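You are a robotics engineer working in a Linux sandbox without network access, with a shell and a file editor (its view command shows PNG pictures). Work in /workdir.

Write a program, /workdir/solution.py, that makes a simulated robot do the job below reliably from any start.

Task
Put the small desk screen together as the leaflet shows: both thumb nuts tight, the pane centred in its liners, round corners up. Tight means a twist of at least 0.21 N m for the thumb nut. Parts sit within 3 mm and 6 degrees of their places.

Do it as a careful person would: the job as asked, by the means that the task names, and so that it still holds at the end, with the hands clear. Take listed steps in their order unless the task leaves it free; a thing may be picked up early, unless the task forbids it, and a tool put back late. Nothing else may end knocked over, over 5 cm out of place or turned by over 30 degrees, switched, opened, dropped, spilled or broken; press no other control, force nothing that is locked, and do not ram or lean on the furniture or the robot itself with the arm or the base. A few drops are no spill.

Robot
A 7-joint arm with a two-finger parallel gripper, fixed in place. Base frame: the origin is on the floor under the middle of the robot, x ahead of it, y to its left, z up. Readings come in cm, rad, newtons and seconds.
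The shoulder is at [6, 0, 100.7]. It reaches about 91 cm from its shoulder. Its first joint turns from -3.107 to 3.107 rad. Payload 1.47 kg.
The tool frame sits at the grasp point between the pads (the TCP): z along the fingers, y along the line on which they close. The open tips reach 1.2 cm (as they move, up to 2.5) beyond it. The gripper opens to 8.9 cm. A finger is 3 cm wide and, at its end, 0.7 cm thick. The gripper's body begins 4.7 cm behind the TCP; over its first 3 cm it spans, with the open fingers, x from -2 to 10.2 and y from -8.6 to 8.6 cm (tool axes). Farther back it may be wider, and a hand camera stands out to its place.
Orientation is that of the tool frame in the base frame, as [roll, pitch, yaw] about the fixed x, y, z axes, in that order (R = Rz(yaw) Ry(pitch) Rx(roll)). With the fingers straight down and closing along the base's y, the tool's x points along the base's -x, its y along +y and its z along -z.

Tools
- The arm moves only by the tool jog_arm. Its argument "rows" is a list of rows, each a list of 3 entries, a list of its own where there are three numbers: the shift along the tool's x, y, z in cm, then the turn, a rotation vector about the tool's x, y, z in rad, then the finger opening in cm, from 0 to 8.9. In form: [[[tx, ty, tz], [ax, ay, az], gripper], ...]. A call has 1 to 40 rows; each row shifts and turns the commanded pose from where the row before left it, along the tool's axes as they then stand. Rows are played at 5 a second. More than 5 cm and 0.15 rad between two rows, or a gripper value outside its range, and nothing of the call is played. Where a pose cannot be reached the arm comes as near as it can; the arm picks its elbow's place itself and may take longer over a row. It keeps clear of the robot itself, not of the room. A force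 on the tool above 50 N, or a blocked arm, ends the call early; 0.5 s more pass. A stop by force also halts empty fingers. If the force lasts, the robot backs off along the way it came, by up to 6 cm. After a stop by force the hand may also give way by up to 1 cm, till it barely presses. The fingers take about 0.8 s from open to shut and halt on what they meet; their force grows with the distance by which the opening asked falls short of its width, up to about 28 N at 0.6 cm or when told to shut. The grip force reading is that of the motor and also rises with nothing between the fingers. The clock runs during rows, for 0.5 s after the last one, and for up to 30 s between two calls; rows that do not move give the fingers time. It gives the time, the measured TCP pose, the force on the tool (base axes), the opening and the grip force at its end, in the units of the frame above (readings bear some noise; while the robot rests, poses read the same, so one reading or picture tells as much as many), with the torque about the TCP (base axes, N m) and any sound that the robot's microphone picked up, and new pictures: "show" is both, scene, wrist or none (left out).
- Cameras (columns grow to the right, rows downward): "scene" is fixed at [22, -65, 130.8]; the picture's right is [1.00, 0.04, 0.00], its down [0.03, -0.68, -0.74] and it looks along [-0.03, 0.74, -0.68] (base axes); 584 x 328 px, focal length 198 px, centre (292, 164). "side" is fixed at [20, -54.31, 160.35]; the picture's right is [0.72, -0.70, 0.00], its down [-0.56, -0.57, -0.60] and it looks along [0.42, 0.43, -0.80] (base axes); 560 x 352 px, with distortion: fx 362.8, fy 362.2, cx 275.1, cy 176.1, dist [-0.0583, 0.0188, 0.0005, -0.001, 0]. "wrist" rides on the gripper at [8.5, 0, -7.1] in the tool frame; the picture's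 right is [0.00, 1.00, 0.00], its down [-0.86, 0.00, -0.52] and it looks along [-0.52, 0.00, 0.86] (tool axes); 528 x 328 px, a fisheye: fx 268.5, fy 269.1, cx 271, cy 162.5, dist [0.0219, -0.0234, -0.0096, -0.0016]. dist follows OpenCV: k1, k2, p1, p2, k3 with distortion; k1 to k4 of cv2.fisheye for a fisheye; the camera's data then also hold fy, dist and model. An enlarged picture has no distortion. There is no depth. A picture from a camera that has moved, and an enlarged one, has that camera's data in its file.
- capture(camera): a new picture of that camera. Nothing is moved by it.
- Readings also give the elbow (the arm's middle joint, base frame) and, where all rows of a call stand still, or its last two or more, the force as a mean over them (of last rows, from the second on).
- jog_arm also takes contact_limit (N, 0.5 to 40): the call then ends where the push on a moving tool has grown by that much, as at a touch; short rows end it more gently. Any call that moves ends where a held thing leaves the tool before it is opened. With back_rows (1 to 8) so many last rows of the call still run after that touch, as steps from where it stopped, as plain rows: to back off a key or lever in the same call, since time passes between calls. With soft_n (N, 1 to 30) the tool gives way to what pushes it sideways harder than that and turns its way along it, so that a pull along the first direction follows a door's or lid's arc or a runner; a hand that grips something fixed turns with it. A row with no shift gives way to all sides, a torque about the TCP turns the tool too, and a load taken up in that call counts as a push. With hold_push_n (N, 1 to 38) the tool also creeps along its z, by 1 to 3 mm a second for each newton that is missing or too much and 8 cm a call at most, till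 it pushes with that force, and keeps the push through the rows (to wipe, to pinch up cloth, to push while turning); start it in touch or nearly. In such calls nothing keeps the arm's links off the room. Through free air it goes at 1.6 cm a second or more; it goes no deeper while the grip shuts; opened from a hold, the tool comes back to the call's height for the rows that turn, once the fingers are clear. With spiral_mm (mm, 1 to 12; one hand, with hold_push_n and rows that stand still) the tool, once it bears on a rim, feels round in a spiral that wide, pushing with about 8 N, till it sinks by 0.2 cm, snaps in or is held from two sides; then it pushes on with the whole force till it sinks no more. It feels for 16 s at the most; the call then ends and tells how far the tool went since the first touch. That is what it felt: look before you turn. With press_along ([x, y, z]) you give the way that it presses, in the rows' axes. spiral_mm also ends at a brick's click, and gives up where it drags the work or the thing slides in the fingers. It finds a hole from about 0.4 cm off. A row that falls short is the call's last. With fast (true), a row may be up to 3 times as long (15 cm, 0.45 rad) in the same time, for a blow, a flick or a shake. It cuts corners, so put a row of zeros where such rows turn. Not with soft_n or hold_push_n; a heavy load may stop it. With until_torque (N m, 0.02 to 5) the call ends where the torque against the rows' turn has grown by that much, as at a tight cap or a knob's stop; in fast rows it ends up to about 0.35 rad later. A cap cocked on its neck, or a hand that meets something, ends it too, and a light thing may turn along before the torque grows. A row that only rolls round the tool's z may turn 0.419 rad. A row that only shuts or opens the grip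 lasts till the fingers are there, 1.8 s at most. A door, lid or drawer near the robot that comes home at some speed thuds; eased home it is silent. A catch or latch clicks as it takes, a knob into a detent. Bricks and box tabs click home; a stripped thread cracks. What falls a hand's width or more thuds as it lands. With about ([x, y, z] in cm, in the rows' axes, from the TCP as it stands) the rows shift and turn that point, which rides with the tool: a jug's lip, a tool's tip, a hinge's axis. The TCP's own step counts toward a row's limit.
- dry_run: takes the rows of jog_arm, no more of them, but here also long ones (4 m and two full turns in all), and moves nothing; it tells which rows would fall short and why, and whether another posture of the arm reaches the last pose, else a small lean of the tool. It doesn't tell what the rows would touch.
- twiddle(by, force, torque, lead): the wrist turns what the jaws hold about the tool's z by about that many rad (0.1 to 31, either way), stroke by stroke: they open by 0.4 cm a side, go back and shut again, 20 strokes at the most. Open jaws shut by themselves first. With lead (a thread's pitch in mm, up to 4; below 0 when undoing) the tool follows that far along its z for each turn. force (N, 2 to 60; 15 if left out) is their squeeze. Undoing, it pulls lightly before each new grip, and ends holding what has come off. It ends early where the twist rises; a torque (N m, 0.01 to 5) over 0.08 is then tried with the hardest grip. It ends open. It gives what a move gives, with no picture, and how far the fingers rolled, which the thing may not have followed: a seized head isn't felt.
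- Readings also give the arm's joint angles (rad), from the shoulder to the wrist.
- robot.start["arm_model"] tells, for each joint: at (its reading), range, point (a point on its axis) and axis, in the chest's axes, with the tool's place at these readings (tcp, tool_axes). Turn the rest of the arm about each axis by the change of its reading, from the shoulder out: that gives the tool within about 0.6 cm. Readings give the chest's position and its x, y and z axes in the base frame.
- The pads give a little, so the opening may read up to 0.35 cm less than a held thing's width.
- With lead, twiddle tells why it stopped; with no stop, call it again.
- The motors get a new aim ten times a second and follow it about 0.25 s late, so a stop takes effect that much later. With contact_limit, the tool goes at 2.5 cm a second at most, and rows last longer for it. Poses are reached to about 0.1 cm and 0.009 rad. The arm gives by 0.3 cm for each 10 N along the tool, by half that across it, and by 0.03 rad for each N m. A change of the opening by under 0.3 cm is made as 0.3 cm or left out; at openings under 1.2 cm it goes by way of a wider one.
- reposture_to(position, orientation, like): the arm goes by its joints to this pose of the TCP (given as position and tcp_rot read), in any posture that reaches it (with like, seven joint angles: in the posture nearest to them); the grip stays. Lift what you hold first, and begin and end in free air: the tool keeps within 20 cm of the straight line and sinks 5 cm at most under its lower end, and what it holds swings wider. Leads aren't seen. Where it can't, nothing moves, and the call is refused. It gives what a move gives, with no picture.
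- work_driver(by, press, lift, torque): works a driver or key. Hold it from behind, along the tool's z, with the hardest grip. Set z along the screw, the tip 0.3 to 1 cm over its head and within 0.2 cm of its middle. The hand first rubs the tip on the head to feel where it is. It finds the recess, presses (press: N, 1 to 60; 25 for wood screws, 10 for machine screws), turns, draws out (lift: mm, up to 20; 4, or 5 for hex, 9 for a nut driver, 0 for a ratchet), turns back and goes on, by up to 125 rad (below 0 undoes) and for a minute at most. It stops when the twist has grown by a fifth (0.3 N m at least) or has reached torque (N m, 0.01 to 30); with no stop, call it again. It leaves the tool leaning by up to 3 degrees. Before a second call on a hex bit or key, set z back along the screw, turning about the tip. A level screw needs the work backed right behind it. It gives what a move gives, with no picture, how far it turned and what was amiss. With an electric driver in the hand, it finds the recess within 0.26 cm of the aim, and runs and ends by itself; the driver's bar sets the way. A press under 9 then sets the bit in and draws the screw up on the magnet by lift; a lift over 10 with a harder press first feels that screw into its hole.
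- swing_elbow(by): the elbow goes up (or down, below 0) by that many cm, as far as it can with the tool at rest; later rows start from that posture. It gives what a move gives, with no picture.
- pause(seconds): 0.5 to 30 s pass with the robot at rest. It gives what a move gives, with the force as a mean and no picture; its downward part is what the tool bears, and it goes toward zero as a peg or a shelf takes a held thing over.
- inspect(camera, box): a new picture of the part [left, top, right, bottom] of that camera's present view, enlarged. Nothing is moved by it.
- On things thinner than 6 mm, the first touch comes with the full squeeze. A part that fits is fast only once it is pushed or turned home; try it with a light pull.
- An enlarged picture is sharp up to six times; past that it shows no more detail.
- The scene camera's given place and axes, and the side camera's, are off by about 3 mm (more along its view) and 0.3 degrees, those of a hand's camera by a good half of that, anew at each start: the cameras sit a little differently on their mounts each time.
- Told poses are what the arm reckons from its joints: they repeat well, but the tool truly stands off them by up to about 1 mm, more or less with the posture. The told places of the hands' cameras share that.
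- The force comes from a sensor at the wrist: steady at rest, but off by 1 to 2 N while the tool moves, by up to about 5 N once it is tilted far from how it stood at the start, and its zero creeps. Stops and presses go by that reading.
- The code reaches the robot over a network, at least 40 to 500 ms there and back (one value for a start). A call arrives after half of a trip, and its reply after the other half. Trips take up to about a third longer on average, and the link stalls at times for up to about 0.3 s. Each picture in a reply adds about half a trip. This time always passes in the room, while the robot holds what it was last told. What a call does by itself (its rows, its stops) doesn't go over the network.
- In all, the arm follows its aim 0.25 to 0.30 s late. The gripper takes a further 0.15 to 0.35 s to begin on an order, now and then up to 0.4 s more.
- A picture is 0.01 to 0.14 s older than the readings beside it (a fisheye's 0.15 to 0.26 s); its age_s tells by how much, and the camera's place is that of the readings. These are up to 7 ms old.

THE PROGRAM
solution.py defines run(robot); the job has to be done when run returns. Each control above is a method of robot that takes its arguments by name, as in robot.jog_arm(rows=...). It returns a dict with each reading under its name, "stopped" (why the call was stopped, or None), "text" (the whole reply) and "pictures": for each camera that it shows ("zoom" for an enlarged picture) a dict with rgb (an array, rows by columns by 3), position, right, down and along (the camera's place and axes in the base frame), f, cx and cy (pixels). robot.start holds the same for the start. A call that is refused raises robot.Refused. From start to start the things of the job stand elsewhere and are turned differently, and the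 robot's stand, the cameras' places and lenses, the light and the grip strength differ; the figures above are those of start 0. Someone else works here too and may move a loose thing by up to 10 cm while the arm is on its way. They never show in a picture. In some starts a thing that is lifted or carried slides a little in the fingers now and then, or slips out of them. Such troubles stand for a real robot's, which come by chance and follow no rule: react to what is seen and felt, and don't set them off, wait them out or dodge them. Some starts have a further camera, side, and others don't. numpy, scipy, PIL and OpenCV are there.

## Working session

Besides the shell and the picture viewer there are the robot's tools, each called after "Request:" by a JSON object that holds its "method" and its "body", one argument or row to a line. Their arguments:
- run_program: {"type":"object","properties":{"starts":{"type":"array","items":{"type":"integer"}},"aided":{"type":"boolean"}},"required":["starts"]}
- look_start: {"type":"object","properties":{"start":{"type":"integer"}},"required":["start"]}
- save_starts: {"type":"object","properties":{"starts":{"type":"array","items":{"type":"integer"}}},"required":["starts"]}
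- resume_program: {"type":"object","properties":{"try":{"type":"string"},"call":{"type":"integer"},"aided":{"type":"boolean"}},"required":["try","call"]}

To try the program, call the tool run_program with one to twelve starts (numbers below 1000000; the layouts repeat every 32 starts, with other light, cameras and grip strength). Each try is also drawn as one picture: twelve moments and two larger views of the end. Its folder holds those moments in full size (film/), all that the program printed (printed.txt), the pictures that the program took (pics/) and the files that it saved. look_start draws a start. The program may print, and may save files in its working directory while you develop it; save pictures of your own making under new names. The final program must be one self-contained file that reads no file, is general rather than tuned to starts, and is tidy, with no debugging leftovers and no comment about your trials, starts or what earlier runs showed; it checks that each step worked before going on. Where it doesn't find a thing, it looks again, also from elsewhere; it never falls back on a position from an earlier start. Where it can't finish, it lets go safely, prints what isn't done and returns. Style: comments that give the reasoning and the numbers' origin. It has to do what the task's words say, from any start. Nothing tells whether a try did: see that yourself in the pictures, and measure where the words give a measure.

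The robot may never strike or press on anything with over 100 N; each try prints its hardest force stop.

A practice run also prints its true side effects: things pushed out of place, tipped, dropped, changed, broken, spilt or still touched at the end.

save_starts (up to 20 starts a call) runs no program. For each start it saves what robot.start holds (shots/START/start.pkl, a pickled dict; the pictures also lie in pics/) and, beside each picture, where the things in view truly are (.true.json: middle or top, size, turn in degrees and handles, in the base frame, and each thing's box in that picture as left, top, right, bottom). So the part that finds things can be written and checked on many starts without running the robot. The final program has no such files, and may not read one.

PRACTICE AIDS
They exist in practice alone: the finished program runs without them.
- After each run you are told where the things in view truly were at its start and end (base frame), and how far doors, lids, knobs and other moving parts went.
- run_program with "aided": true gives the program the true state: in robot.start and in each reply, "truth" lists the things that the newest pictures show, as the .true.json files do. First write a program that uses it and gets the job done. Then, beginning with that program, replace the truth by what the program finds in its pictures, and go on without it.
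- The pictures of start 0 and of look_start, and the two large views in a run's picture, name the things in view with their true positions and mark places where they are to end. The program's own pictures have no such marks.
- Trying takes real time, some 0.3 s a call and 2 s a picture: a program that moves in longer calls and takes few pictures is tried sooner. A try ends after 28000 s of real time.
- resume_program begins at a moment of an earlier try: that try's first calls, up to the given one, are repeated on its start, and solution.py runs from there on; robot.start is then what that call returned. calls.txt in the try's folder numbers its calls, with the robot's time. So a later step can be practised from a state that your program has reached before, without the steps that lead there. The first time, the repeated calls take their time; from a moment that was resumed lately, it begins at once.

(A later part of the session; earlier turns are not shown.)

```bash
cd /workdir && sed -n 1,345p src/e_job.py
```

```text
# ------------------------------------------------------------------ the job

# How a part can shift (cm) and turn (rad) in the fingers, in the tool's axes. The flat pads let it
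# turn about their closing line alone. Of the pane, the camera sees only the top edge.
HELD = np.array([0.5, 0.03, 0.5, 0.008, 0.15, 0.008])
HELD_PANE = np.array([0.01, 0.03, 0.01, 0.001, 0.001, 0.008])
# What each part measures between the pads, where it is taken.
WIDTH = {CLAMP: 3.3, NUT: 2.8, LINER: 2.2, PANE: 0.6}
# A liner's home in its clamp, and the pane's on the plate.
POCKET = pose((0, SLOT_Y, SLOT_FLOOR))
PANE_HOME = pose((0, STUD_Y + SLOT_Y, PLATE_TOP + SLOT_FLOOR + LINER_FLOOR))
# Fingertips at the height LIPS on a liner stay 0.2 cm over the clamp when it is home. That is a weak
# hold, so it is taken deeper by PROUD, and let go that much early; it slides the rest by itself.
LIPS, PROUD = CLAMP_TOP - SLOT_FLOOR + 0.2, 0.8
# The studs are M8, of 1.25 mm pitch, and a nut comes to rest on one 0.75 cm above the flange.
THREAD, PITCH = 0.75, 0.125
# N m: well over the 0.21 that is asked for, and far from stripping such a thread.
TIGHT = 0.3
# Where a part meets a rim it is tried on these rings round its place, across a slot first. Their step
# is about the play of the fits, and the last is as wide as a measure can be off.
HOPS = [hop for k in (1, 2, 3) for hop in sorted(circle(0.1 * k, 0, n=4 * k), key=lambda hop: abs(hop[0]))]
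# Where a fallen part is taken to be turned up: (point, bearing of the closing line, width), in its frame.
HANDLES = {CLAMP: [((0, SLOT_Y, 2.4), 0, 3.3), ((0, SLOT_Y, 3.2), QUARTER, 3.6)],
           NUT: [((0, 0, z), a, 2.8) for z in (0.6, 1.1) for a in np.arange(12) * np.pi / 12],
           LINER: [((0, 0, 3.4), 0, 2.2), ((0, 0, 4.0), QUARTER, 1.9), ((0, 0, 1.0), 0, 2.2)]}


def pinch(shape, G):
    """What a shape measures between the pads, 3 cm wide, with the tool at G in its frame."""
    x, y, z = carry(inv(G), shape.points).T
    return 2 * abs(y[(abs(x) < 1.5) & (abs(z) < 2.4)]).max(initial=0)


class Hand:
    """Takes parts, puts them down and knows how they sit in the fingers."""

    def __init__(self, arm, scene):
        self.arm, self.scene = arm, scene
        self.width = 0.0
        self.source = None  # the tool's pose when it took the held part
        self.missed = []  # its poses in the grasps that failed

    @property
    def hold(self):
        """The tool's pose in the frame of the part that it holds."""
        return self.scene.load.pose

    def fit_hold(self, picture, slide=0.0, freedom=1.0):
        """The held part's fit, as far as `slide` below where it should hang: its share and the hold."""
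        shape, hold = self.scene.load.shape, self.hold
        # The height of the pane's edge shows only in its apparent width: it is tried step by step.
        loose, pitch, step = (HELD_PANE, 0, 0.3) if shape is PANE else (HELD, freedom * (0.3 + slide / 4), 1.0)
        loose = loose * (freedom, 1, freedom, 1, freedom, 1)
        T, axes, pads = picture.tool @ inv(hold), abs(hold[:3, :3]), (0, 0, 1.5)
        slack = np.r_[axes @ loose[:3], axes @ loose[3:]]
        starts = [raised(swung(T, carry(picture.tool, pads), picture.tool[:3, 1] * angle), -drop)
                  for drop in np.arange(0, slide + 0.01, step) for angle in grid([[1]], [pitch], 0.05)[:, 0]]
        fit = locate(PINCHED_LINER if shape is LINER else shape, starts, [picture],
                     grid(T[:3, :3].T, 1.8 * slack[:3], 0.15), 0.15, slack, 5, carry(hold, pads))
        show('held', picture, (shape, fit))  # DEV
        return fit.share, inv(fit.pose) @ picture.tool

    def check_hold(self):
        """Measures how the part sits in the fingers: it may have slid or turned between them."""
        arm, load = self.arm, self.scene.load

        def look(margin):
            if load.shape is PANE:
                return arm.picture(carry(arm.tool, box(-4, 9, -4, 4, -1, 3)))
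            return arm.picture(load.shape.frame(arm.tool @ inv(load.pose), margin))

        picture = look(1.2)
        share, hold = self.fit_hold(picture)
        if load.shape is LINER:
            # Black between dark fingers, it shows few edges: only a clear change is believed.
            kept, _ = self.fit_hold(picture, freedom=0.05)
            if share < kept + 0.12:
                share, hold = max(share, kept), load.pose
        if share < VERY_SURE:
            share_slid, hold_slid = self.fit_hold(look(1.2 + SLIDE[load.shape]), SLIDE[load.shape])
            if share_slid > share + 0.12:
                share, hold = share_slid, hold_slid
        if share < LIKELY:
            raise Trouble("the %s is not seen in the fingers" % load.shape.name)
        change = inv(load.pose) @ hold  # DEV
        log('   in hand change', change[:3, 3], np.degrees(rotvec(change)))  # DEV
        load.pose = hold

    def take(self, shape, T, G, width):
        """Comes down on the part at T, with the tool at G in the part's frame, and shuts the fingers."""
        arm, tool = self.arm, T @ G
        self.missed.append(tool)
        # As nearly straight down as it can while the pads stay parallel to the part's faces.
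        way = UP - tool[2, 1] * tool[:3, 1]
        arm.move(pose(way * (arm.aim[2, 3] - tool[2, 3]) / way[2]) @ tool)
        with contextlib.suppress(Trouble):
            arm.move(tool, guard=6)
        # A touch in the last millimetres is that of the tips on what the part lies on.
        if norm((arm.tool - tool)[:3, 3]) > 0.35:
            raise Trouble("the fingers met something on the way to the %s" % shape.name)
        arm.grip(0)
        # The flat pads set the part square to the hand and midway between them.
        hold = G @ pose((inv(tool) @ arm.tool)[:3, 3] * (1, 0, 1))
        self.width, self.source, self.scene.load = width, arm.tool, Thing(shape, hold)
        # The pads give by up to 0.35 cm.
        if abs(arm.width - width) > 0.4:
            self.let_go(0)
            raise Trouble("the %s is not between the fingers" % shape.name)
        self.missed.pop()

    def strain(self, tool, opening, thing=None):
        """How ill a pose suits to take `thing` or put a part down. Less than 0.6 cm of room counts
        most, then that it failed before; the last joint's ends of travel count least."""
        again = sum(norm((tool - other)[:3, 3]) < 0.5 and norm(rotvec(inv(tool) @ other)) < 0.3
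                    for other in self.missed)
        return (2 * max(0, 0.6 - self.scene.room(tool, opening, thing)) + 0.4 * again
                + 0.3 * (not self.scene.in_front(tool)) + 0.05 * abs(np.cos(self.arm.wind(tool) / 2)))

    def let_go(self, rise):
        arm, scene = self.arm, self.scene
        scene.last_place = carry(arm.tool @ inv(self.hold), scene.load.shape.middle)
        scene.load = None
        arm.grip(max(self.width, arm.width) + 1.0)
        arm.rise(rise)

    def set_down(self, tool):
        """Lowers the held part, with the tool at about that pose, until it rests, and lets go."""
        arm = self.arm
        with contextlib.suppress(Trouble):
            self.scene.travel(arm.within_reach(raised(tool, 1.5 + SLIDE[self.scene.load.shape]), 0.3))
        arm.feel(max(0, arm.aim[2, 3] - tool[2, 3]) + 1, 4)
        self.let_go(7)

    def put_back(self):
        """Brings the held part back: the pane into its rack, any other to a free spot."""
        scene, shape = self.scene, self.scene.load.shape
        self.arm.rise(5, guard=20)
        if shape is PANE:
            # The rack's slots are 3 cm deep.
            self.swing(self.source)
            self.lower(scene.pane.pose, 3, 1.3, gap=1.2)
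            self.let_go(7)
            return
        scene.survey_tray()
        middle = carry(self.source @ inv(self.hold), shape.middle)
        tools = [self.source] + [pose((spot - middle) * (1, 1, 0)) @ self.source
                                 for spot in scene.free_spots(shape.radius + 1)]
        self.set_down(min(tools, key=lambda tool: self.strain(tool, OPEN) + 9 * (not self.arm.reaches(tool, 7))))

    def fetch(self, shape, grasps, clear):
        """Takes a loose part. `grasps` are (cost, tool pose in the part's frame) pairs.

        The hand stops `clear` above it for a last look, as someone may have moved it.
        """
        arm, scene = self.arm, self.scene
        opening = WIDTH[shape] + 1.2
        for _ in range(5):
            things = scene.loose_ones(shape)
            options = [(cost + self.strain(thing.pose @ G, opening, thing), thing, G)
                       for thing in things for cost, G in grasps if arm.reaches(thing.pose @ G, clear + 1)]
            _, thing, G = min(options, key=lambda option: option[0], default=(0, things[0], None))
            # One that has fallen over goes first, as does one that no grasp gets at.
            if lean(things[0].pose) > 0.25:
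                self.turn_up(things[0])
            elif G is None or scene.room(thing.pose @ G, opening, thing) < -0.15:
                self.turn_up(thing)
            else:
                break
        else:
            raise Trouble("the %s cannot be stood up within reach" % shape.name)
        arm.opening = opening
        scene.travel(raised(thing.pose @ G, clear))
        picture = scene.picture(shape.frame(thing.pose, 1.5))
        starts = turned(shape, thing.pose, [0] if shape is NUT else [-0.1, 0, 0.1])
        fit = locate(shape, starts, [picture], grid(picture.sight_axes(thing.pose), (1, 1, 0.5), 0.2), 0.2,
                     (1, 1, 0.1, 0.004, 0.004, 0.001 if shape is NUT else 0.2))
        show(shape.name, picture, (shape, fit))  # DEV
        scene.loose.remove(thing)
        scene.last_place = thing.middle
        if fit.share < SURE:
            raise Trouble("the %s is not where it was seen" % shape.name)
        self.take(shape, fit.pose, G, WIDTH[shape])
        arm.rise(1.0, guard=12)

    def turn_up(self, thing):
        """Stands a part up on a free spot; where that takes two moves, this is the first."""
        arm, scene, shape = self.arm, self.scene, thing.shape
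        scene.loose.remove(thing)
        scene.last_place = thing.middle
        G, goal = self.plan_turn(thing)
        log('   turn up', ps(thing.pose), 'tool', ps(thing.pose @ G), '->', ps(goal @ G))  # DEV
        arm.opening = pinch(shape, G) + 1.4
        scene.travel(arm.within_reach(raised(thing.pose @ G, 5), 0.4))
        self.take(shape, thing.pose, G, pinch(shape, G))
        arm.rise(shape.radius + 2, guard=12)
        self.set_down(goal @ G)

    def plan_turn(self, thing):
        """A grasp for a fallen part and a pose to put it down in, turned about the closing line.

        The hand can't lie flat on the desk, so it leans one way to take the part and the other way to
        put it down. Best is a grasp that leans little and has the handle deep between the pads.
        """
        arm, shape = self.arm, thing.shape

        def over_floor(T, G, width, fall=0.0):
            floor = lowest(shape, T) - fall
            return (lowest(fingers(width), T @ G) > floor + 0.2 and lowest(BODY, T @ G) > floor + 1.2
                    and abs((T @ G)[2, 1]) < 0.6)

        def cost(T, G):
            """The hand leans best across the arm: along it, it needs more reach or a stretched wrist."""
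            tool = T @ G
            if not arm.reaches(tool, 6):
                return np.inf
            along = tool[:2, 2] @ (np.cos(arm.bearing(tool)), np.sin(arm.bearing(tool)))
            return self.strain(tool, pinch(shape, G) + 1.4) + 0.5 * abs(along) + abs(tool[2, 1])

        spots = [pose(spot, UP * yaw) for spot in self.scene.free_spots(shape.radius + 1.5)
                 for yaw in np.arange(8) * np.pi / 4]
        for rest, _ in RESTS[shape]:
            options = []
            for (point, bearing, width), side, tilt, aside, depth in itertools.product(
                    HANDLES[shape], (QUARTER, -QUARTER), np.arange(0, FULL, 0.07), (-0.9, 0, 0.9), (0.3, 0.6, 1)):
                G = grasp(point, bearing + side, width, tilt) @ pose((aside, 0, depth))
                # The nut is so low that a leaning finger meets the desk first, and it falls the rest.
                if (over_floor(thing.pose, G, width) and over_floor(rest, G, width, 1.2 * (shape is NUT))
                        and pinch(shape, G) < width + 1):
                    steep = max((T @ G)[2, 2] for T in (thing.pose, rest))
                    options.append((cost(thing.pose, G) + 1.5 * steep - min(depth, 1.5 - abs(aside)), G))
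            for total, G in sorted(options, key=lambda option: option[0])[:12]:
                # Of the spots that suit, one near the robot, where it can take the part in any way.
                costs = [cost(spot @ rest, G) + 0.02 * norm(spot[:3, 3] - arm.shoulder) for spot in spots]
                if total + min(costs, default=np.inf) < np.inf:
                    return G, spots[np.argmin(costs)] @ rest
        raise Trouble("the fallen %s cannot be turned up" % shape.name)

    def swing(self, goal):
        """Carries the pane to above `goal`, so far in front of the leaflet that its ends can swing round."""
        arm = self.arm
        # The liners stand 8.2 cm over the desk, and the rack less.
        height = DESK + 9 + SLIDE[PANE] + self.hold[2, 3]
        ends = [arm.within_reach(raised(T, height - T[2, 3]), 0.8) for T in (arm.aim, goal)]
        front = self.scene.backdrop - PANE_HALF - 1
        arm.move(ends[1], via=[pose((min(0, front - T[0, 3]), 0, 0)) @ T for T in ends])

    def two_views(self, hover, aside, points, blockers=()):
        """Pictures of a place from both sides of a hovering pose, with the hand turned as it will
        be when it puts the part in: the camera's error is then the same for part and place."""
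        pictures = []
        for side in (1, -1):
            T = self.arm.within_reach(hover @ pose((0, side * aside, 0)), 0.4)
            if pictures:
                self.arm.move(T)
            else:
                self.scene.travel(T)
            pictures.append(self.scene.picture(points, blockers))
        return pictures

    def lower(self, home, entry, within, gap=0.6):
        """Puts the held part in at `home`, or a hop beside it, and returns the place where it went in.

        It begins to engage `entry` above its home, and is lined up `gap` above that. It counts as in
        once it meets firm ground `within` cm of its height there.
        """
        arm, places, deepest = self.arm, [home], np.inf
        for _ in HOPS:
            place = places.pop(0)
            # Anew each time: a touch on a rim can turn the part between the pads.
            self.check_hold()
            goal = arm.leaning(place @ self.hold, place[:3, 3], entry + gap + 0.25)
            arm.move(arm.within_reach(raised(goal, max(arm.aim[2, 3] - goal[2, 3], entry + gap)), 0.3))
            arm.settle(raised(goal, entry + gap), inv(self.hold)[:3, 3])
            left = self.sink(goal, entry)
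            if 0.4 < left < within:
                # The hand also gets lower while the part only gives way between the pads.
                self.check_hold()
                left = (arm.tool @ inv(self.hold))[2, 3] - place[2, 3]
            log('  HOP', (inv(home) @ place)[:2, 3], 'left', left)  # DEV
            if left < within:
                return place
            if left < deepest - 0.25:
                # It got past one rim and has met the next: the search goes on from here.
                places, deepest = [place @ pose(hop) for hop in HOPS], left
            arm.rise(max(gap, entry + gap - left), guard=20)
        raise Trouble("the %s does not go in" % self.scene.load.shape.name)

    def sink(self, goal, entry):
        """Feels the tool down to `goal` for as long as it gains, and returns the height that is left."""
        arm = self.arm
        # 4 N finds a rim gently. Farther in there is friction to overcome, most of all on the rubber.
        firm = 12 if self.scene.load.shape in (LINER, PANE) else 6
        before, left = np.inf, arm.tool[2, 3] - goal[2, 3]
        while left > 0.2 and before - left > 0.12:
            arm.feel(left + 0.5, 4 if left > entry - 0.8 else firm)
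            before, left = left, arm.tool[2, 3] - goal[2, 3]
            log('TOUCH left', left, arm.force)  # DEV
        return left


def fit_near(shape, T, pictures, pivot, span=0.6, turn=0.03):
    """The fit of a thing that should stand within `span` cm and `turn` rad of T."""
    fit = locate(shape, [T], pictures, grid(np.eye(3), (span, span, min(span, 0.31)), 0.15), 0.15,
                 (span, span, 0.3, 0.004, 0.004, turn), pivot=pivot)
    for picture in pictures: show('at_' + shape.name, picture, (shape, fit))  # DEV
    log('   vs expected', ps(inv(T) @ fit.pose))  # DEV
    return fit


def measure(shape, T, pictures, pivot, **spread):
    """Its pose. The held part and the fingers hide some of it, so a likely fit has to do."""
    fit = fit_near(shape, T, pictures, pivot, **spread)
    if fit.share < LIKELY:
        raise Trouble("the %s is not where it was" % shape.name)
    return fit.pose


class Placed(Thing):
    """A part that was put in: its pose is its home, `hold` the grasp that put it there."""

    def __init__(self, shape, home, hold):
        super().__init__(shape, home)
        self.hold, self.mends = hold, 0
        self.height = 0.0  # how far it still has to go down


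class Job:
    """The leaflet's steps. Each has a `put` that brings the part in, and a `check` that tells
    whether it sits right, and mends what it can if it doesn't."""

    def __init__(self, robot):
        self.robot = robot
        self.arm = Arm(robot)
        self.scene = Scene(self.arm)
        self.hand = Hand(self.arm, self.scene)

    def release(self, home, rise=0):
        self.scene.placed = Placed(self.scene.load.shape, home, self.hand.hold)
        self.hand.let_go(rise)

    def look_at_placed(self, height, blockers=()):
        """A picture of the placed part from `height` above the pose in which the hand left it."""
        arm, placed = self.arm, self.scene.placed
```

```bash
cd /workdir && sed -n 346,700p src/e_job.py
```

```text
        arm.opening = WIDTH[placed.shape] + 1
        tool = placed.pose @ placed.hold
        if norm((tool - arm.aim)[:2, 3]) < 1.5:
            arm.rise(tool[2, 3] + height - arm.aim[2, 3])
        else:
            self.scene.travel(arm.within_reach(raised(tool, height), 0.4))
        return self.scene.picture(placed.shape.frame(placed.pose, 1.5), blockers)

    def fit_placed(self, blocker):
        """Looks at the placed part beside `blocker`, and notes its place and its height over its home."""
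        placed = self.scene.placed
        shape, home = placed.shape, placed.pose
        picture = self.look_at_placed(3.5, [blocker])
        span, turn = (0.61, 0.001) if shape is NUT else (0.46, 0.05)
        fit = locate(shape, [raised(home, h) for h in np.arange(-0.15, 1.6, 0.15)], [picture],
                     grid(LEVEL, (span, span), 0.15), 0.15, (0.3, 0.3, 1, 0.02, 0.02, turn))
        show('placed', picture, (shape, fit))  # DEV
        log('   PLACED off', ps(inv(home) @ fit.pose))  # DEV
        self.require(fit.share > 0.6)
        placed.height = max(0.0, fit.pose[2, 3] - home[2, 3])
        return fit.pose

    def require(self, in_place):
        """A placed part that isn't in its place counts as a loose one again, to be looked for."""
        if not in_place:
            shape, self.scene.placed = self.scene.placed.shape, None
            raise Trouble("the %s is not in its place" % shape.name)

    def take_again(self, T, opening):
        """Takes the placed part, which stands at T, as it was held before."""
        arm, placed = self.arm, self.scene.placed
        placed.mends += 1
        arm.grip(opening)
        tool = arm.leaning(T @ placed.hold, T[:3, 3], 1)
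        if norm((tool - arm.aim)[:2, 3]) > 2:
            self.scene.travel(arm.within_reach(raised(tool, 6), 0.4))
        self.hand.take(placed.shape, T, inv(T) @ tool, WIDTH[placed.shape])

    # ---- 1: a clamp over each stud, between the ribs

    def put_clamp(self, seat):
        arm, scene, hand = self.arm, self.scene, self.hand
        # By the block under the slot, with the camera over the hole; leaning only if the reach needs it.
        grasps = [(abs(t), grasp((0, 5.7, 0.9 + 1.2 * abs(t)), -QUARTER, WIDTH[CLAMP], t))
                  for t in np.arange(-0.2, 0.5, 0.02)]
        hand.fetch(CLAMP, [g for g in grasps if arm.reaches(scene.plate @ seat @ g[1], 3.7)], 6)
        place = scene.plate @ seat
        hover = raised(place @ hand.hold, STUD_TOP + SLIDE[CLAMP] + 0.8)
        pictures = hand.two_views(hover, 3.5, carry(place, box(-4, 4, -3, 9, 0, 3)))
        scene.plate = measure(PLATE, scene.plate, pictures, carry(seat, 2 * UP))
        # With 1 cm of the stud in its hole, it slides the rest of the way by itself.
        self.release(hand.lower(scene.plate @ seat, STUD_TOP, 1.2))

    def check_clamp(self, seat):
        """The ribs leave the clamp 0.15 cm a side. With one edge on a rib it is rolled by 0.08 rad."""
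        arm, home = self.arm, self.scene.placed.pose
        picture = self.look_at_placed(6.5)
        shifts = grid(picture.sight_axes(home), (0.31, 0.31, 0.5), 0.15)
        fits = {roll: locate(CLAMP, [home @ pose(UP * 1.7 * abs(roll), (0, roll, 0))], [picture], shifts, 0.15,
                             (0.3, 0.3, 0.3, 0.01, 0.01, 0.03)) for roll in (0, -0.08, 0.08)}
        roll = max(fits, key=lambda roll: fits[roll].share)
        show('placed', picture, (CLAMP, fits[roll]))  # DEV
        log('   rolls', {r: round(f.share, 2) for r, f in fits.items()})  # DEV
        log('   PLACED off', ps(inv(home) @ fits[roll].pose))  # DEV
        picture.blockers.append((CLAMP, fits[roll].pose))
        plate = fit_near(PLATE, self.scene.plate, [picture], carry(seat, 2 * UP))
        self.require(fits[roll].share > 0.6 and plate.share > LIKELY)
        if not roll:
            return True
        # Lifted clear of the rib, it is turned about the stud toward its low side, less each time.
        self.take_again(home, WIDTH[CLAMP] + 1.8)
        turn = -np.sign(roll) * 0.02 * 0.7 ** (self.scene.placed.mends - 1)
        arm.rise(0.5, guard=12)
        arm.move(swung(arm.aim, home[:3, 3], UP * turn), guard=10)
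        arm.feel(1.5, 5)
        self.scene.placed.pose = home @ pose(turn=UP * turn)
        self.hand.let_go(0)
        return False

    # ---- 2: a thumb nut on each stud

    def put_nut(self, seat):
        arm, scene, hand = self.arm, self.scene, self.hand
        # Down to the collar; in a tight spot higher up, or with the pads off its middle.
        hand.fetch(NUT, [(tilt + 0.4 * (z + abs(x)), pose(turn=UP * side) @ grasp((x, 0, z + tilt), 0, WIDTH[NUT], tilt))
                         for side in np.arange(12) * np.pi / 6 for tilt in (0, 0.1, 0.2)
                         for x, z in ((0, 0.35), (0, 0.8), (-0.8, 0.35), (0.8, 0.35))], 3.5)
        clamp = scene.plate @ seat
        # The nut is round, so the hand is free to turn its camera to the robot's side, off the leaflet.
        side = -QUARTER if clamp[0, 1] > 0 else QUARTER
        scene.load.pose = pose(turn=UP * (side - np.arctan2(hand.hold[1, 0], hand.hold[0, 0]))) @ hand.hold
        pictures = hand.two_views(raised(clamp @ hand.hold, 7.2), 3, carry(clamp, box(-3.5, 3.5, -3, 3, 0, 2.5)))
        clamp = measure(CLAMP, clamp, pictures, UP)
        for picture in pictures:
            picture.blockers.append((CLAMP, raised(clamp, -0.25)))
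        stud = measure(STUD, clamp, pictures, 2 * UP, span=0.15, turn=0.001)
        hand.lower(raised(stud, FLANGE + THREAD), STUD_TOP - FLANGE - THREAD, 0.3)
        self.release(raised(stud, FLANGE))

    def check_nut(self, _):
        """Turns the nut until it is tight, and looks that it is down on the flange."""
        placed = self.scene.placed
        clamp = (CLAMP, raised(placed.pose, -FLANGE - 0.25))
        placed.pose[:2, 3] = self.fit_placed(clamp)[:2, 3]
        tight = self.screw_down()
        self.fit_placed(clamp)
        if tight and placed.height < 0.3:
            return True
        # One that spins without going down never took the thread; one that jams is undone by a turn.
        self.require(tight or placed.height < THREAD - 0.15)
        if tight:
            self.twiddle(-FULL)
        return False

    def screw_down(self):
        """True once the twist has risen to TIGHT, within 1.5 times the turns that the thread needs.

        It goes stroke by stroke, so that each begins on the stud's axis, at the nut's height, and with
        the camera on the robot's side.
        """
        stroke = 1.8
        for _ in range(int(1.5 * THREAD / PITCH * FULL / stroke)):
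            stopped = self.twiddle(stroke)
            if stopped and "twist" not in stopped:
                raise Trouble("the nut was not turned: %s" % stopped)
            if stopped:
                return True
        return False

    def twiddle(self, angle):
        """Turns the nut by its disc, and tells why that ended early, if it did."""
        arm, placed = self.arm, self.scene.placed
        base = placed.pose[:3, 3] + UP * min(placed.height, THREAD)
        # The stroke lies next to the nearer end of the last joint's travel, 0.3 rad short of it.
        wind = 2.1 if arm.wind(arm.tool) < np.pi else FULL - 0.3
        tool = grasp(base + 0.7 * UP, arm.bearing(placed.pose) + np.pi + wind, WIDTH[NUT])
        tool = arm.leaning(tool, base, 0)
        arm.opening = WIDTH[NUT] + 1
        if norm((tool - arm.aim)[:3, 3]) > 1.5:
            self.scene.travel(tool, wind)
        else:
            arm.move(tool, wind=wind)
        reply = arm.note(self.robot.twiddle(by=angle, lead=np.sign(angle) * 10 * PITCH, torque=TIGHT))
        arm.aim = arm.tool.copy()
        placed.height = max(0.0, placed.height - angle / FULL * PITCH)
        return reply["stopped"]

    # ---- 3: a liner in each clamp

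    def put_liner(self, seat):
        arm, scene, hand = self.arm, self.scene, self.hand
        clamp = scene.plate @ seat
        # By its ends, with the camera on the robot's side; leaning only if the reach needs it.
        side = -QUARTER if clamp[0, 1] > 0 else QUARTER
        tilt = next((t for t in np.arange(0, 0.4, 0.02)
                     if arm.reaches(clamp @ POCKET @ grasp((0, 0, LIPS), side, WIDTH[LINER], t), 3.5)), 0.4)
        # The pads are 1.2 cm wider than the liner, so in a tight spot they can sit off its middle.
        hand.fetch(LINER, [(t - tilt + 0.3 * abs(y), grasp((0, y, LIPS - PROUD + 1.3 * t), way, WIDTH[LINER], t))
                           for way in (-QUARTER, QUARTER) for t in tilt + np.arange(0, 0.2, 0.04)
                           for y in (0, -0.8, 0.8)], 4)
        if hand.hold[1, 0] * side < 0:
            scene.load.pose = pose(turn=UP * np.pi) @ hand.hold
        entry = CLAMP_TOP - SLOT_FLOOR
        pictures = hand.two_views(raised(clamp @ POCKET @ hand.hold, entry + SLIDE[LINER] + 0.8), 3.2,
                                  carry(clamp, box(-2.5, 2.5, 2, 8.5, 1, 7)), [(NUT, raised(clamp, FLANGE))])
        clamp = measure(CLAMP, clamp, pictures, (0, SLOT_Y, 6))
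        home = raised(hand.lower(raised(clamp @ POCKET, PROUD), entry - PROUD, 0.4), -PROUD)
        scene.load.pose = raised(hand.hold, LIPS - lowest(fingers(WIDTH[LINER]), hand.hold))
        self.release(home)

    def check_liner(self, _):
        """A liner that still stands proud is taken by its lips and pushed home."""
        placed = self.scene.placed
        self.fit_placed((CLAMP, placed.pose @ inv(POCKET)))
        if placed.height < 0.22:
            return True
        self.take_again(raised(placed.pose, placed.height), WIDTH[LINER] + 1.2)
        self.arm.feel(placed.height + 0.8, 15)
        self.hand.let_go(0)
        return False

    # ---- 4: the pane into the liners

    def plan_pane(self, T):
        """A grasp for the pane, which stands at T, and the way round in which it goes onto the plate.

        It is taken by the middle of its top edge, as deep as the hand's body allows. Where the reach needs
        it the hand leans along the edge, away from its bulky camera side; at 0.8 rad the tips still hold 2.5 cm.
        """
        arm, options = self.arm, []
        for tilt, side, way in itertools.product(np.arange(0, 0.81, 0.04), (0, np.pi), (0, np.pi)):
            depth = min(lowest(BODY, grasp((0, 0, 0), 0, WIDTH[PANE], -tilt)) - 1.2, 5.0)
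            # The pads' middle, 2 cm above the tips, stays over the centre of gravity.
            G = grasp((2 * np.tan(tilt) * np.cos(side), 0, PANE_TOP - depth), side, WIDTH[PANE], -tilt)
            seat = PANE_HOME @ pose(turn=UP * way)
            ends = [T @ G, self.scene.plate @ seat @ G]
            short = max(0, 1 - min(arm.spare(raised(tool, 5.5)) for tool in ends))
            # Reach counts most, then an upright hand, then a short turn well within the last joint's range.
            winds = np.array([arm.wind(tool) for tool in ends])
            options.append((2 * short + tilt + 0.05 * (np.ptp(winds) + abs(winds - np.pi).max()), G, seat))
        return min(options, key=lambda option: option[0])[1:]

    def fetch_pane(self):
        """Lifts the pane out of its rack, and returns its seat on the plate."""
        arm, scene = self.arm, self.scene
        T = scene.find_again(PANE, scene.pane.pose)
        scene.pane = Thing(PANE, T)
        G, seat = self.plan_pane(T)
        # A last look from just above it and a little to one side, where the camera sees its face.
        arm.opening = 3.5
        hover = raised(T @ G, PANE_TOP + 1 - lowest(fingers(3.5), G))
        scene.travel(arm.within_reach(max((hover @ pose((0, y, 0)) for y in (-2.5, 2.5)), key=arm.spare), 0.4))
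        picture = scene.picture()
        fit = locate(PANE, turned(PANE, T, (-0.02, 0, 0.02)), [picture], grid([T[:3, 1]], [0.6], 0.2), 0.2,
                     (0.03, 0.5, 0.1, 0.02, 0.004, 0.03))
        show('pane_near', picture, (PANE, fit))  # DEV
        log('   vs expected', ps(inv(T) @ fit.pose), 'tilt', np.degrees(np.pi - lean(G)))  # DEV
        if fit.share < LIKELY:
            raise Trouble("the pane is not where it was")
        self.hand.take(PANE, fit.pose, G, WIDTH[PANE])
        arm.move(raised(arm.aim, 4.5), guard=15)
        return seat

    def put_pane(self, _):
        scene, hand = self.scene, self.hand
        seat = self.fetch_pane()
        holders = joined("pair of clamps", scene.mounted)
        hand.swing(scene.plate @ seat @ hand.hold)
        pictures = hand.two_views(self.arm.aim, 4.5, holders.frame(scene.plate, 1))
        scene.plate = measure(holders, scene.plate, pictures, carry(PANE_HOME, 3 * UP))
        # The wide gap allows for a pane that hangs a few degrees askew, which the camera can't see.
        home = hand.lower(scene.plate @ seat, LINER_TOP - LINER_FLOOR, 1.3, gap=1.2)
        self.arm.feel(1.5, 7)
        scene.pane = Thing(PANE, home)
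        self.release(home, 7)

    def check_pane(self, _):
        """Measures the pane against the plate in one picture from the side, and centres it if need be."""
        arm, scene, home = self.arm, self.scene, self.scene.placed.pose
        scene.view(carry(home, 5 * UP), 36, scene.facing(home), 0.8)
        picture = scene.picture(np.vstack([PANE.frame(home, 2), PLATE.frame(scene.plate, 1)]),
                                [(joined("holders", scene.mounted), scene.plate)])
        fit = locate(PANE, [home], [picture], grid(home[:3, [0, 2]].T, (3, 1), 0.3), 0.3,
                     (3, 0.2, 0.5, 0.02, 0.03, 0.01))
        show('pane_in', picture, (PANE, fit))  # DEV
        self.require(fit.share > SURE)
        picture.blockers[0] = (PANE, fit.pose)
        plate = measure(scene.assembly(), scene.plate, [picture], PANE_HOME[:3, 3])
        off = inv(home) @ scene.plate @ inv(plate) @ fit.pose
        log('   PANE off', ps(off), np.degrees(rotvec(off)))  # DEV
        # Half of the 0.3 cm that is allowed; the other half is for the error of this measure.
        if abs(off[0, 3]) < 0.15 and off[2, 3] + STUD_X * abs(off[2, 0]) < 0.3:
            return True
        self.take_again(home @ pose((off[0, 3] / 2, 0, 0)), 3.5)
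        arm.rise(0.6, guard=15)
        arm.move(pose(-off[0, 3] * home[:3, 0]) @ arm.aim, guard=10)
        arm.feel(1.6 + max(0, off[2, 3]), 8 + 2 * scene.placed.mends)
        self.hand.let_go(7)
        return False

    # ---- the whole

    def empty_hand(self):
        """Puts a part that is still held back, and lifts the open hand."""
        arm, scene, hand = self.arm, self.scene, self.hand
        if scene.load and (scene.placed or arm.grip(0) < 0.3):
            hand.let_go(0)
        if scene.load:
            hand.put_back()
        arm.grip(min(OPEN, arm.width + 1))
        arm.rise(6)

    def recover(self):
        """Gets back to a known state: an empty hand, and the plate and the tray seen anew."""
        scene = self.scene
        self.empty_hand()
        before, scene.plate = scene.plate, scene.find_again(scene.assembly(), scene.plate)
        if scene.placed and norm((scene.plate - before)[:3, 3]) > 0.4:
            scene.placed.pose = scene.plate @ inv(before) @ scene.placed.pose
        if not scene.placed and len(scene.mounted) < 3 * len(SEATS):
            scene.survey_tray()

    def carry_out(self, put, check, seat):
        """Does one step until its check is passed."""
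        trouble, tries = None, 10
        while tries > 0:
            tries -= 1
            try:
                if trouble:
                    self.recover()
                    trouble = None
                if not self.scene.placed:
                    put(seat)
                if check(seat):
                    self.scene.placed = None
                    return
            except Trouble as error:
                print("Trouble: %s." % error)
                log(self.arm.reply['text'].replace('\n', ' | '))  # DEV
                trouble = error
                # A search of the whole desk is worth one repeat, no more.
                tries -= 4 * isinstance(error, Lost)
        raise trouble or Trouble("the part could not be made to sit right")

    def steps(self):
        """(name, put, check, seat, what is then mounted on the seat) in the leaflet's order."""
        kinds = ((self.put_clamp, self.check_clamp, CLAMP, np.eye(4)),
                 (self.put_nut, self.check_nut, NUT, pose(UP * FLANGE)),
                 (self.put_liner, self.check_liner, LINER, POCKET))
        return [("%s %d" % (shape.name, k + 1), put, check, seat, [(shape, seat @ place)])
                for put, check, shape, place in kinds for k, seat in enumerate(SEATS)
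                ] + [("pane", self.put_pane, self.check_pane, None, [])]

    def stop_safely(self):
        arm = self.arm
        try:
            self.empty_hand()
        except (Trouble, self.robot.Refused):
            # The part can't be brought back: it is lowered until it rests, and left there.
            if self.scene.load:
                arm.feel(15, 5)
            arm.grip(OPEN)
            arm.rise(8)


def run(robot):
    job = Job(robot)
    steps = job.steps()
    try:
        steps = dev_stage(job, steps)  # DEV
        job.scene.survey()
        while steps:
            _, put, check, seat, mounted = steps[0]
            job.carry_out(put, check, seat)
            job.scene.mounted += mounted
            steps.pop(0)
        print("The screen is put together.")
    except (Trouble, robot.Refused) as error:
        print("Stopped: %s. Not done: %s." % (error, ", ".join(step[0] for step in steps)))
        with contextlib.suppress(Trouble, robot.Refused):
            job.stop_safely()
```

```bash
cd /workdir && cat dev/debug.py dev/pp.py dev/cal.py dev/drop.py ev.sh lg.sh tr.sh; grep -h -i 'twist\|shut on' runs/021_start4/log.txt | head -5; grep -h -i -m3 -A3 'twist' runs/021_start4/calls.txt | head -20; ls runs/021_start4
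```

```text
# ---- development hooks
import pickle,sys
np.set_printoptions(precision=2,suppress=True,linewidth=220)
PICS=[];VERBOSE=globals().get("VERBOSE",True)
def ps(T): return f"{T[:3,3].round(2).tolist()} yaw {np.degrees(heading(T)):.1f} lean {np.degrees(lean(T)):.1f}"
def log(*a): print(*[round(float(x),2) if isinstance(x,float) else x for x in a],flush=True)
class Spy:
    def __init__(s,r):
        s.r=r;s.start=r.start;s.Refused=r.Refused;s.n=0
        if 'arm_model' not in r.start or 'wrist' not in r.start.get('pictures',{}):
            s.start=dict(r.start);s.start.update(r.pause(seconds=.5));s.start['pictures']=r.capture(camera='wrist')['pictures']
            s.start['arm_model']={'at': [1.13481, -0.281, -0.54751, 2.07258, -0.15062, 1.31476, -2.49826], 'range': [[-3.05433, 3.05433], [-2.02458, 2.05949], [-3.05433, 3.05433], [-0.05236, 3.15905], [-3.05433, 3.05433], [-1.65806, 3.10669], [-3.05433, 3.05433]], 'point': [[6.0, 0.0, 0.0], [6.0, 0.0, 0.0], [2.57, -7.37, 28.15], [6.87, -4.62, 29.39], [35.62, 15.5, 28.09], [35.62, 15.5, 28.09], [41.69, 20.04, 18.38]], 'axis': [[0.0, 0.0, 1.0], [-0.9065, 0.4223, 0.0], [-0.1171, -0.2514, 0.9608], [-0.5627, 0.8139, 0.1444], [0.7738, 0.5801, -0.2545], [-0.6, 0.8, -0.0008], [-0.0006, -0.0014, -1.0]], 'slides': [False, False, False, False, False, False, False], 'tcp': [41.69, 20.02, 3.4], 'tool_axes': [[-1.0, -0.0003, 0.0006], [-0.0003, 1.0, -0.0014], [-0.0006, -0.0014, -1.0]]}
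    def __getattr__(s,name):
        f=getattr(s.r,name)
        def call(**k):
            s.n+=1;o=f(**k)
            if o.get('t',0)>globals().get('TMAX',2000): raise RuntimeError('dev time limit')
            if VERBOSE and "position" in o and name not in('capture','inspect'):
                extra=[x for x in o['text'].split('\n') if not x.startswith(('t:','position','tcp_rot','wrist_','width','grip_f','joint','elbow','chest'))]
                opt={a:b for a,b in k.items() if a not in('rows','like','position','orientation')}
                if name!='jog_arm' or opt or extra and 'mean force' not in extra[0] or VERBOSE>1: print(f"  #{s.n} {name[:4]} n={len(k.get('rows',[]))} {opt or ''} t={o['t']} p={o['position']} F={o['wrist_force']} T={o['wrist_torque']} w={o['width']} g={o['grip_force']} q3,7={o['joint angles'][0]:.1f},{o['joint angles'][2]:.1f},{o['joint angles'][6]:.1f}",extra or '',flush=True)
            return o
        return call
def overlay(pic,items,text=''):
    im=pic.tone.clip(0,255).astype(np.uint8).copy()
    for k,(shape,T) in enumerate(items):
        for u in pic.edges(shape,T)[1]: cv2.circle(im,(int(u[0]*16),int(u[1]*16)),12,[(255,0,0),(0,200,0),(0,80,255)][k%3],-1,cv2.LINE_AA,4)
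    cv2.putText(im,text,(3,im.shape[0]-6),0,.5,(255,0,255),2)
    return im
NAMES={}
def show(tag,pic,*fits):
    n=len(PICS)
    PICS.append(dict(tag=tag,data=pic.data,tool=getattr(pic,'tool',None),width=getattr(pic,'width',None),fits=[(s.name,f.pose,f.share,f.count) for s,f in fits],blockers=[(s.name,T) for s,T in pic.blockers]))
    cv2.imwrite(f'o{n:03d}_{tag}.jpg',overlay(pic,[(s,f.pose) for s,f in fits],f'{n} {tag} '+' '.join(f'{f.share:.2f}' for s,f in fits))[:,:,::-1])
    for s,f in fits: log(f'FIT {n} {tag} {s.name} {ps(f.pose)} share {f.share:.2f} n {f.count}')
_run=run
def run(robot):
    sys.stdout=open('log.txt','w')
    try: _run(Spy(robot))
    except Exception:
        import traceback;traceback.print_exc(file=sys.stdout)
    finally: pickle.dump(PICS,open('pics.pkl','wb'))
def dev_stage(job,steps):
    n=globals().get('STAGE',0);sc=job.scene
    if n:
        sc.mounted=[m for s in steps[:n] for m in s[4]]
        fb=sc.find_big;asm=sc.assembly()
        sc.find_big=lambda *sh: fb(*[asm if s is PLATE else s for s in sh])
    if 'dev_extra' in globals(): steps=dev_extra(job,steps[n:]) or steps[n:]
    else: steps=steps[n:]
    return steps
import pickle,sys
sys.path.insert(0,'/workdir')
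from lib import *
SH={s.name:s for s in globals().values() if isinstance(s,Shape)}
np.set_printoptions(precision=2,suppress=True,linewidth=200)
def ps(T): return f"{T[:3,3].round(2).tolist()} yaw {np.degrees(heading(T)):.1f} lean {np.degrees(lean(T)):.1f}"
def load(run):
    out=[]
    for p in pickle.load(open(f'/workdir/runs/{run}/pics.pkl','rb')):
        P=Picture(p['data'],[(SH[n] if n in SH else fingers(round(p['width'],1)),T) for n,T in p['blockers']]);P.tool=p['tool'];P.rec=p;P.tag=p['tag'];out.append(P)
    return out
import sys; sys.path.insert(0,'/workdir/dev')
from reach import *
def start(s):
    r=R(); r.start=pickle.load(open(f'/workdir/shots/{s}/start.pkl','rb')); a=Arm(r); P=Picture(r.start['pictures']['wrist']); P.tool=a.tool; return a,P
if __name__=='__main__':
    M=[];ims=[]
    for s in range(32):
        a,P=start(s); M.append(np.r_[a.mount[:3,3],np.degrees(rotvec(a.mount)),a.width,P.focal[0],*P.centre])
    M=np.array(M); print(M.mean(0),M.std(0))
    a,P=start(2)
    im=cv2.resize(P.tone.clip(0,255).astype(np.uint8)[195:328,70:200],None,fx=7,fy=7,interpolation=cv2.INTER_CUBIC)
    a,P=start(0)
    im2=cv2.resize(P.tone.clip(0,255).astype(np.uint8)[195:328,345:475],None,fx=7,fy=7,interpolation=cv2.INTER_CUBIC)
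    cv2.imwrite('a.png',np.clip(np.hstack([im,im2])[:,:,::-1]*1.6,0,255))
    for x in (-1.5,1.5):
      for y in (4.45,5.15):
        for z in (1.2,-2): print(x,y,z,(P.project(carry(P.tool,[x,y,z]))-(345,195))*7+(910+3,3))
TMAX=1000
TABLE={(42, 20, 104): ('liner', 1), (44, 1, 107): ('liner', 2), (43, -16, 105): ('liner', 3), (46, 27, 102): ('liner', 4), (39, 19, 109): ('liner', 5), (44, 14, 99): ('liner', 6), (48, -22, 100): ('nut', 1), (41, 17, 101): ('nut', 2), (44, -13, 105): ('nut', 3), (40, -30, 99): ('clamp', 1), (46, 10, 103): ('clamp', 2), (28, 40, 100): ('clamp', 3)}

def dev_extra(job,steps):
    p=np.array(job.robot.start['position']); kind,seed=TABLE[min(TABLE,key=lambda k:norm(p-k))]
    rng=np.random.default_rng(seed); arm,scene,hand=job.arm,job.scene,job.hand; count=[0]
    def drop(*a,**k):
        count[0]+=1; log('FETCHED',count[0],'t',arm.reply['t'])
        shape=scene.load.shape
        if count[0]>3:
            hand.set_down(hand.source); raise RuntimeError('done')
        while True:
            f=rng.uniform(0.1,0.9); spot=(1-f)*scene.tray[:3,3]+f*scene.plate[:3,3]+np.r_[rng.uniform(-8,0),0,0]
            tool=grasp(spot+6*UP,arm.bearing(pose(spot))+rng.uniform(-1,1),3,0)
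            amount={'liner':0.7,'nut':1.1,'clamp':0.9}[kind]
            tool=tool@pose(turn=[(0,amount,0),(amount,0,0),(-amount,0,0)][rng.integers(3)])
            low=min(lowest(*part) for part in scene.hand(tool,6)[:3]); tool=raised(tool,DESK+3.5-low)
            if arm.reaches(tool,8) and scene.room(tool,6)>0.3 and scene.in_front(tool): break
        scene.travel(tool); arm.grip(6); log('DROPPED at',ps(tool@inv(hand.hold)))
        raise Trouble('forced drop')
    hand.two_views=drop
    return [steps[{'clamp':0,'nut':2,'liner':4}[kind]]]
#!/bin/sh
# ev.sh RUN: the events of a drop test
grep -h 'Trouble\|Stopped\|Error\|FETCHED\|DROPPED\|turn up\|examine\|hunt' /workdir/runs/$1/log.txt | sed 's/FIT \([0-9]*\) /\1 /; s/thumb nut/nut/g; s/yaw /y/g; s/lean /L/g; s/share /s/; s/ n [0-9]*$//; s/: stopped in row.*//; s/, / /g' | awk '{k=$0; sub(/^[0-9]+ /,"",k)} k!=p{ if ($2=="hunt") {h++; if (h>2) next} else h=0; print} {p=k}' | cut -c1-${2:-150} | head -${3:-14}
#!/bin/sh
sed 's/the force on the tool changed by as much.*got/contact/; s/q3,7=/q/; s/; the commanded pose is now the measured one//' /workdir/runs/$1/log.txt | cut -c1-${2:-200} | grep -v '^ *File\|~~~\|\^^^'
#!/bin/sh
# tr.sh RUN [before] [width]: the log round each trouble
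sed 's/the force on the tool changed by as much.*got/contact/; s/q3,7=/q/; s/; the commanded pose is now the measured one//; s/ | joint angles.*chest axes: \[\[[^|]*//' /workdir/runs/$1/log.txt | grep -v '^ *File\|~~~\|\^^^\|twid' | grep -m${4:-2} -B${2:-8} -A1 'Trouble\|Error' | cut -c1-${3:-230}
  #129 twid n=0 {'by': 1.8, 'lead': np.float64(1.25), 'torque': 0.3} t=453.4 p=[64.58, 0.7, 80.23] F=[-0.1, 0.0, -0.4] T=[-0.01, -0.01, 0.01] w=4.15 g=0.1 q3,7=-0.4,0.5,-2.4 ['mean force: [-0.19, -0.07, -0.35]', 'fingers rolled: 0.017', 'strokes: 2', 'stopped: the twist at the wrist rose to the torque asked for']
  #210 twid n=0 {'by': 1.8, 'lead': np.float64(1.25), 'torque': 0.3} t=793.6 p=[55.5, -17.15, 80.27] F=[-0.4, 0.0, -0.1] T=[-0.01, -0.08, 0.01] w=4.15 g=0.0 q3,7=-0.6,0.3,-2.4 ['mean force: [-0.29, -0.01, -0.11]', 'fingers rolled: 0.175', 'strokes: 2', 'stopped: the twist at the wrist rose to the torque asked for']
calls.txt
film
film.png
log.txt
o000_foot plate.jpg
o001_foot plate.jpg
o002_tray.jpg
o003_tray.jpg
o004_pane.jpg
o005_pane.jpg
o006_pane.jpg
o007_clamp.jpg
o008_thumb nut.jpg
o009_liner.jpg
o010_clamp.jpg
o011_held.jpg
o012_at_foot plate.jpg
o013_at_foot plate.jpg
o014_held.jpg
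o015_placed.jpg
o016_at_foot plate.jpg
o017_clamp.jpg
o018_held.jpg
o019_at_foot plate.jpg
o020_at_foot plate.jpg
o021_held.jpg
o022_placed.jpg
o023_at_foot plate.jpg
o024_thumb nut.jpg
o025_held.jpg
o026_at_clamp.jpg
o027_at_clamp.jpg
o028_at_stud.jpg
o029_at_stud.jpg
o030_held.jpg
o031_placed.jpg
o032_thumb nut.jpg
o033_examine.jpg
o034_examine.jpg
o035_hunt.jpg
o036_examine.jpg
o037_examine.jpg
o038_thumb nut.jpg
o039_held.jpg
o040_at_clamp.jpg
o041_at_clamp.jpg
o042_at_stud.jpg
o043_at_stud.jpg
o044_held.jpg
o045_placed.jpg
o046_liner.jpg
o047_held.jpg
o048_at_clamp.jpg
o049_at_clamp.jpg
o050_held.jpg
o051_held.jpg
o052_held.jpg
o053_placed.jpg
o054_liner.jpg
o055_held.jpg
o056_at_clamp.jpg
o057_at_clamp.jpg
o058_held.jpg
o059_held.jpg
o060_held.jpg
o061_held.jpg
o062_held.jpg
o063_held.jpg
o064_held.jpg
o065_held.jpg
o066_held.jpg
o067_held.jpg
o068_held.jpg
o069_held.jpg
o070_held.jpg
o071_held.jpg
o072_held.jpg
o073_held.jpg
o074_held.jpg
o075_held.jpg
o076_held.jpg
o077_held.jpg
o078_held.jpg
o079_held.jpg
o080_held.jpg
o081_held.jpg
o082_held.jpg
o083_held.jpg
o084_held.jpg
o085_held.jpg
o086_held.jpg
o087_held.jpg
o088_held.jpg
o089_held.jpg
o090_held.jpg
o091_held.jpg
o092_foot plate.jpg
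o093_examine.jpg
o094_examine.jpg
o095_liner.jpg
o096_held.jpg
o097_at_clamp.jpg
o098_at_clamp.jpg
o099_held.jpg
o100_held.jpg
o101_held.jpg
o102_held.jpg
o103_held.jpg
o104_held.jpg
o105_held.jpg
o106_held.jpg
o107_held.jpg
o108_held.jpg
o109_held.jpg
o110_held.jpg
o111_held.jpg
o112_held.jpg
o113_held.jpg
o114_held.jpg
o115_held.jpg
o116_held.jpg
o117_held.jpg
o118_held.jpg
o119_held.jpg
o120_held.jpg
o121_held.jpg
o122_held.jpg
o123_held.jpg
o124_held.jpg
o125_held.jpg
o126_held.jpg
o127_held.jpg
o128_held.jpg
o129_held.jpg
o130_held.jpg
o131_held.jpg
o132_held.jpg
o133_held.jpg
o134_held.jpg
o135_held.jpg
o136_held.jpg
o137_held.jpg
o138_held.jpg
o139_held.jpg
o140_held.jpg
o141_foot plate.jpg
o142_examine.jpg
o143_examine.jpg
o144_liner.jpg
o145_held.jpg
o146_at_clamp.jpg
o147_at_clamp.jpg
o148_held.jpg
o149_placed.jpg
o150_pane.jpg
o151_pane_near.jpg
o152_held.jpg
o153_at_pair of clamps.jpg
o154_at_pair of clamps.jpg
o155_held.jpg
o156_pane_in.jpg
o157_at_foot plate.jpg
pics
pics.pkl
printed.txt
solution.py
```

```bash
cd /workdir && grep -h 'twid' runs/02*/log.txt runs/019*/log.txt | grep -o "'stopped[^']*'\|'[a-z ]*: [a-z][^']*'" | sort | uniq -c | sort -rn | head; grep -h 'twid' runs/021_start4/log.txt | head -3; cat dev/reach.py | head -20; cat dev/cal3.py | head -60; ls /tmp/d.npy; ls shots | head -40 | tr '\n' ' '
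```

```text
    751 ': np.float64(1.25), '
     27 'stopped: the twist at the wrist rose to the torque asked for'
     23 'stopped: the jaws are shut, and hold nothing'
     23 'stopped: the grip shut on nothing'
      1 'stopped: the force on the tool changed by as much as was asked; the commanded pose is now the measured one'
  #85 twid n=0 {'by': 1.8, 'lead': np.float64(1.25), 'torque': 0.3} t=167.9 p=[64.48, 0.65, 81.02] F=[0.0, 0.0, 0.0] T=[0.0, 0.0, 0.01] w=4.22 g=0.2 q3,7=-0.3,0.4,-0.9 ['mean force: [0.2, -0.13, -0.58]', 'fingers rolled: 1.798', 'strokes: 2']
  #87 twid n=0 {'by': 1.8, 'lead': np.float64(1.25), 'torque': 0.3} t=180.2 p=[64.5, 0.71, 80.77] F=[-0.2, 0.2, 0.1] T=[-0.03, -0.03, 0.0] w=4.15 g=0.1 q3,7=-0.3,0.3,-0.9 ['mean force: [-0.28, 0.17, 0.09]', 'fingers rolled: 1.798', 'strokes: 2']
  #89 twid n=0 {'by': 1.8, 'lead': np.float64(1.25), 'torque': 0.3} t=192.8 p=[64.5, 0.68, 80.79] F=[0.0, -0.1, 0.0] T=[0.01, 0.0, 0.0] w=4.22 g=0.1 q3,7=-0.2,0.3,-0.9 ['mean force: [-0.11, 0.06, 0.02]', 'fingers rolled: 1.798', 'strokes: 2']
import sys,json,glob,pickle
sys.path.insert(0,'/workdir')
from lib import *
import lib
lib.log=lambda *a:None
np.set_printoptions(precision=2,suppress=True,linewidth=200)
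def truth(s):
    T={}
    for f in glob.glob(f'/workdir/shots/{s}/**/*.true.json',recursive=True):
        d=json.load(open(f)); d=d if isinstance(d,list) else d.get('things',d)
        for t in d: T.setdefault(t['name'],t)
    return T
class R: pass
def job(s):
    r=R(); r.start=pickle.load(open(f'/workdir/shots/{s}/start.pkl','rb')); j=Job(r); T=truth(s)
    p,q=T['screen foot plate'],T['frosted pane']
    j.scene.plate=flat(*p['centre'][:2],75.2,np.radians(p['yaw'])); j.scene.pane=Thing(PANE,flat(*q['centre'][:2],76.2,np.radians(q['yaw'])))
    return j
if __name__=='__main__':
  for s in range(32):
from cal import *
d=np.load('/tmp/d.npy')
TIPS=Shape("fingertips",[box(-x,x,s*(4.44+y0),s*(4.44+y1),z0,z1) for s in (-1,1) for x,y0,y1,z0,z1 in ((1.39,0,0.2,-2.6,1.04),(1.5,0.2,0.76,-0.4,1.06),(1.5,0.2,0.85,-2.6,-0.4))],spacing=0.12)
out=[]
for s in range(32):
    a,P=start(s)
    f=locate(TIPS,[P.tool],[P],grid(np.eye(3),(0.8,)*3,0.1),0.1,(0.3,0.3,0.3,0.003,0.003,0.003))
    e=inv(P.tool)@f.pose; out.append(np.r_[carry(e,TIPS.middle)-carry(pose(d[s,:3],d[s,3:]),TIPS.middle),f.share,np.degrees(rotvec(e))])
out=np.array(out); print(out.mean(0).round(3),out.std(0).round(3),abs(out).max(0),out[:,3].min())
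for s in (8,16,9,4,15,18,19,21,22,23,25,28):
    ys={}
    for p in pickle.load(open(f'/workdir/runs/021_start{s}/pics.pkl','rb')):
        if p['tag']=='held' and p['fits'][0][2]>0.75:
            n,T=p['fits'][0][:2]; ys.setdefault(n,[]).append((inv(p['tool'])@T)[1,3] if n!='clamp' else carry(inv(p['tool'])@T,(0,5.8,2))[1])
    print(s,'%.2f'%d[s,1],{k:round(float(np.median(v)),2) for k,v in ys.items()})
/tmp/d.npy
0 1 10 11 12 13 14 15 16 17 18 19 2 20 21 22 23 24 25 26 27 28 29 3 30 31 4 5 6 7 8 9 
```

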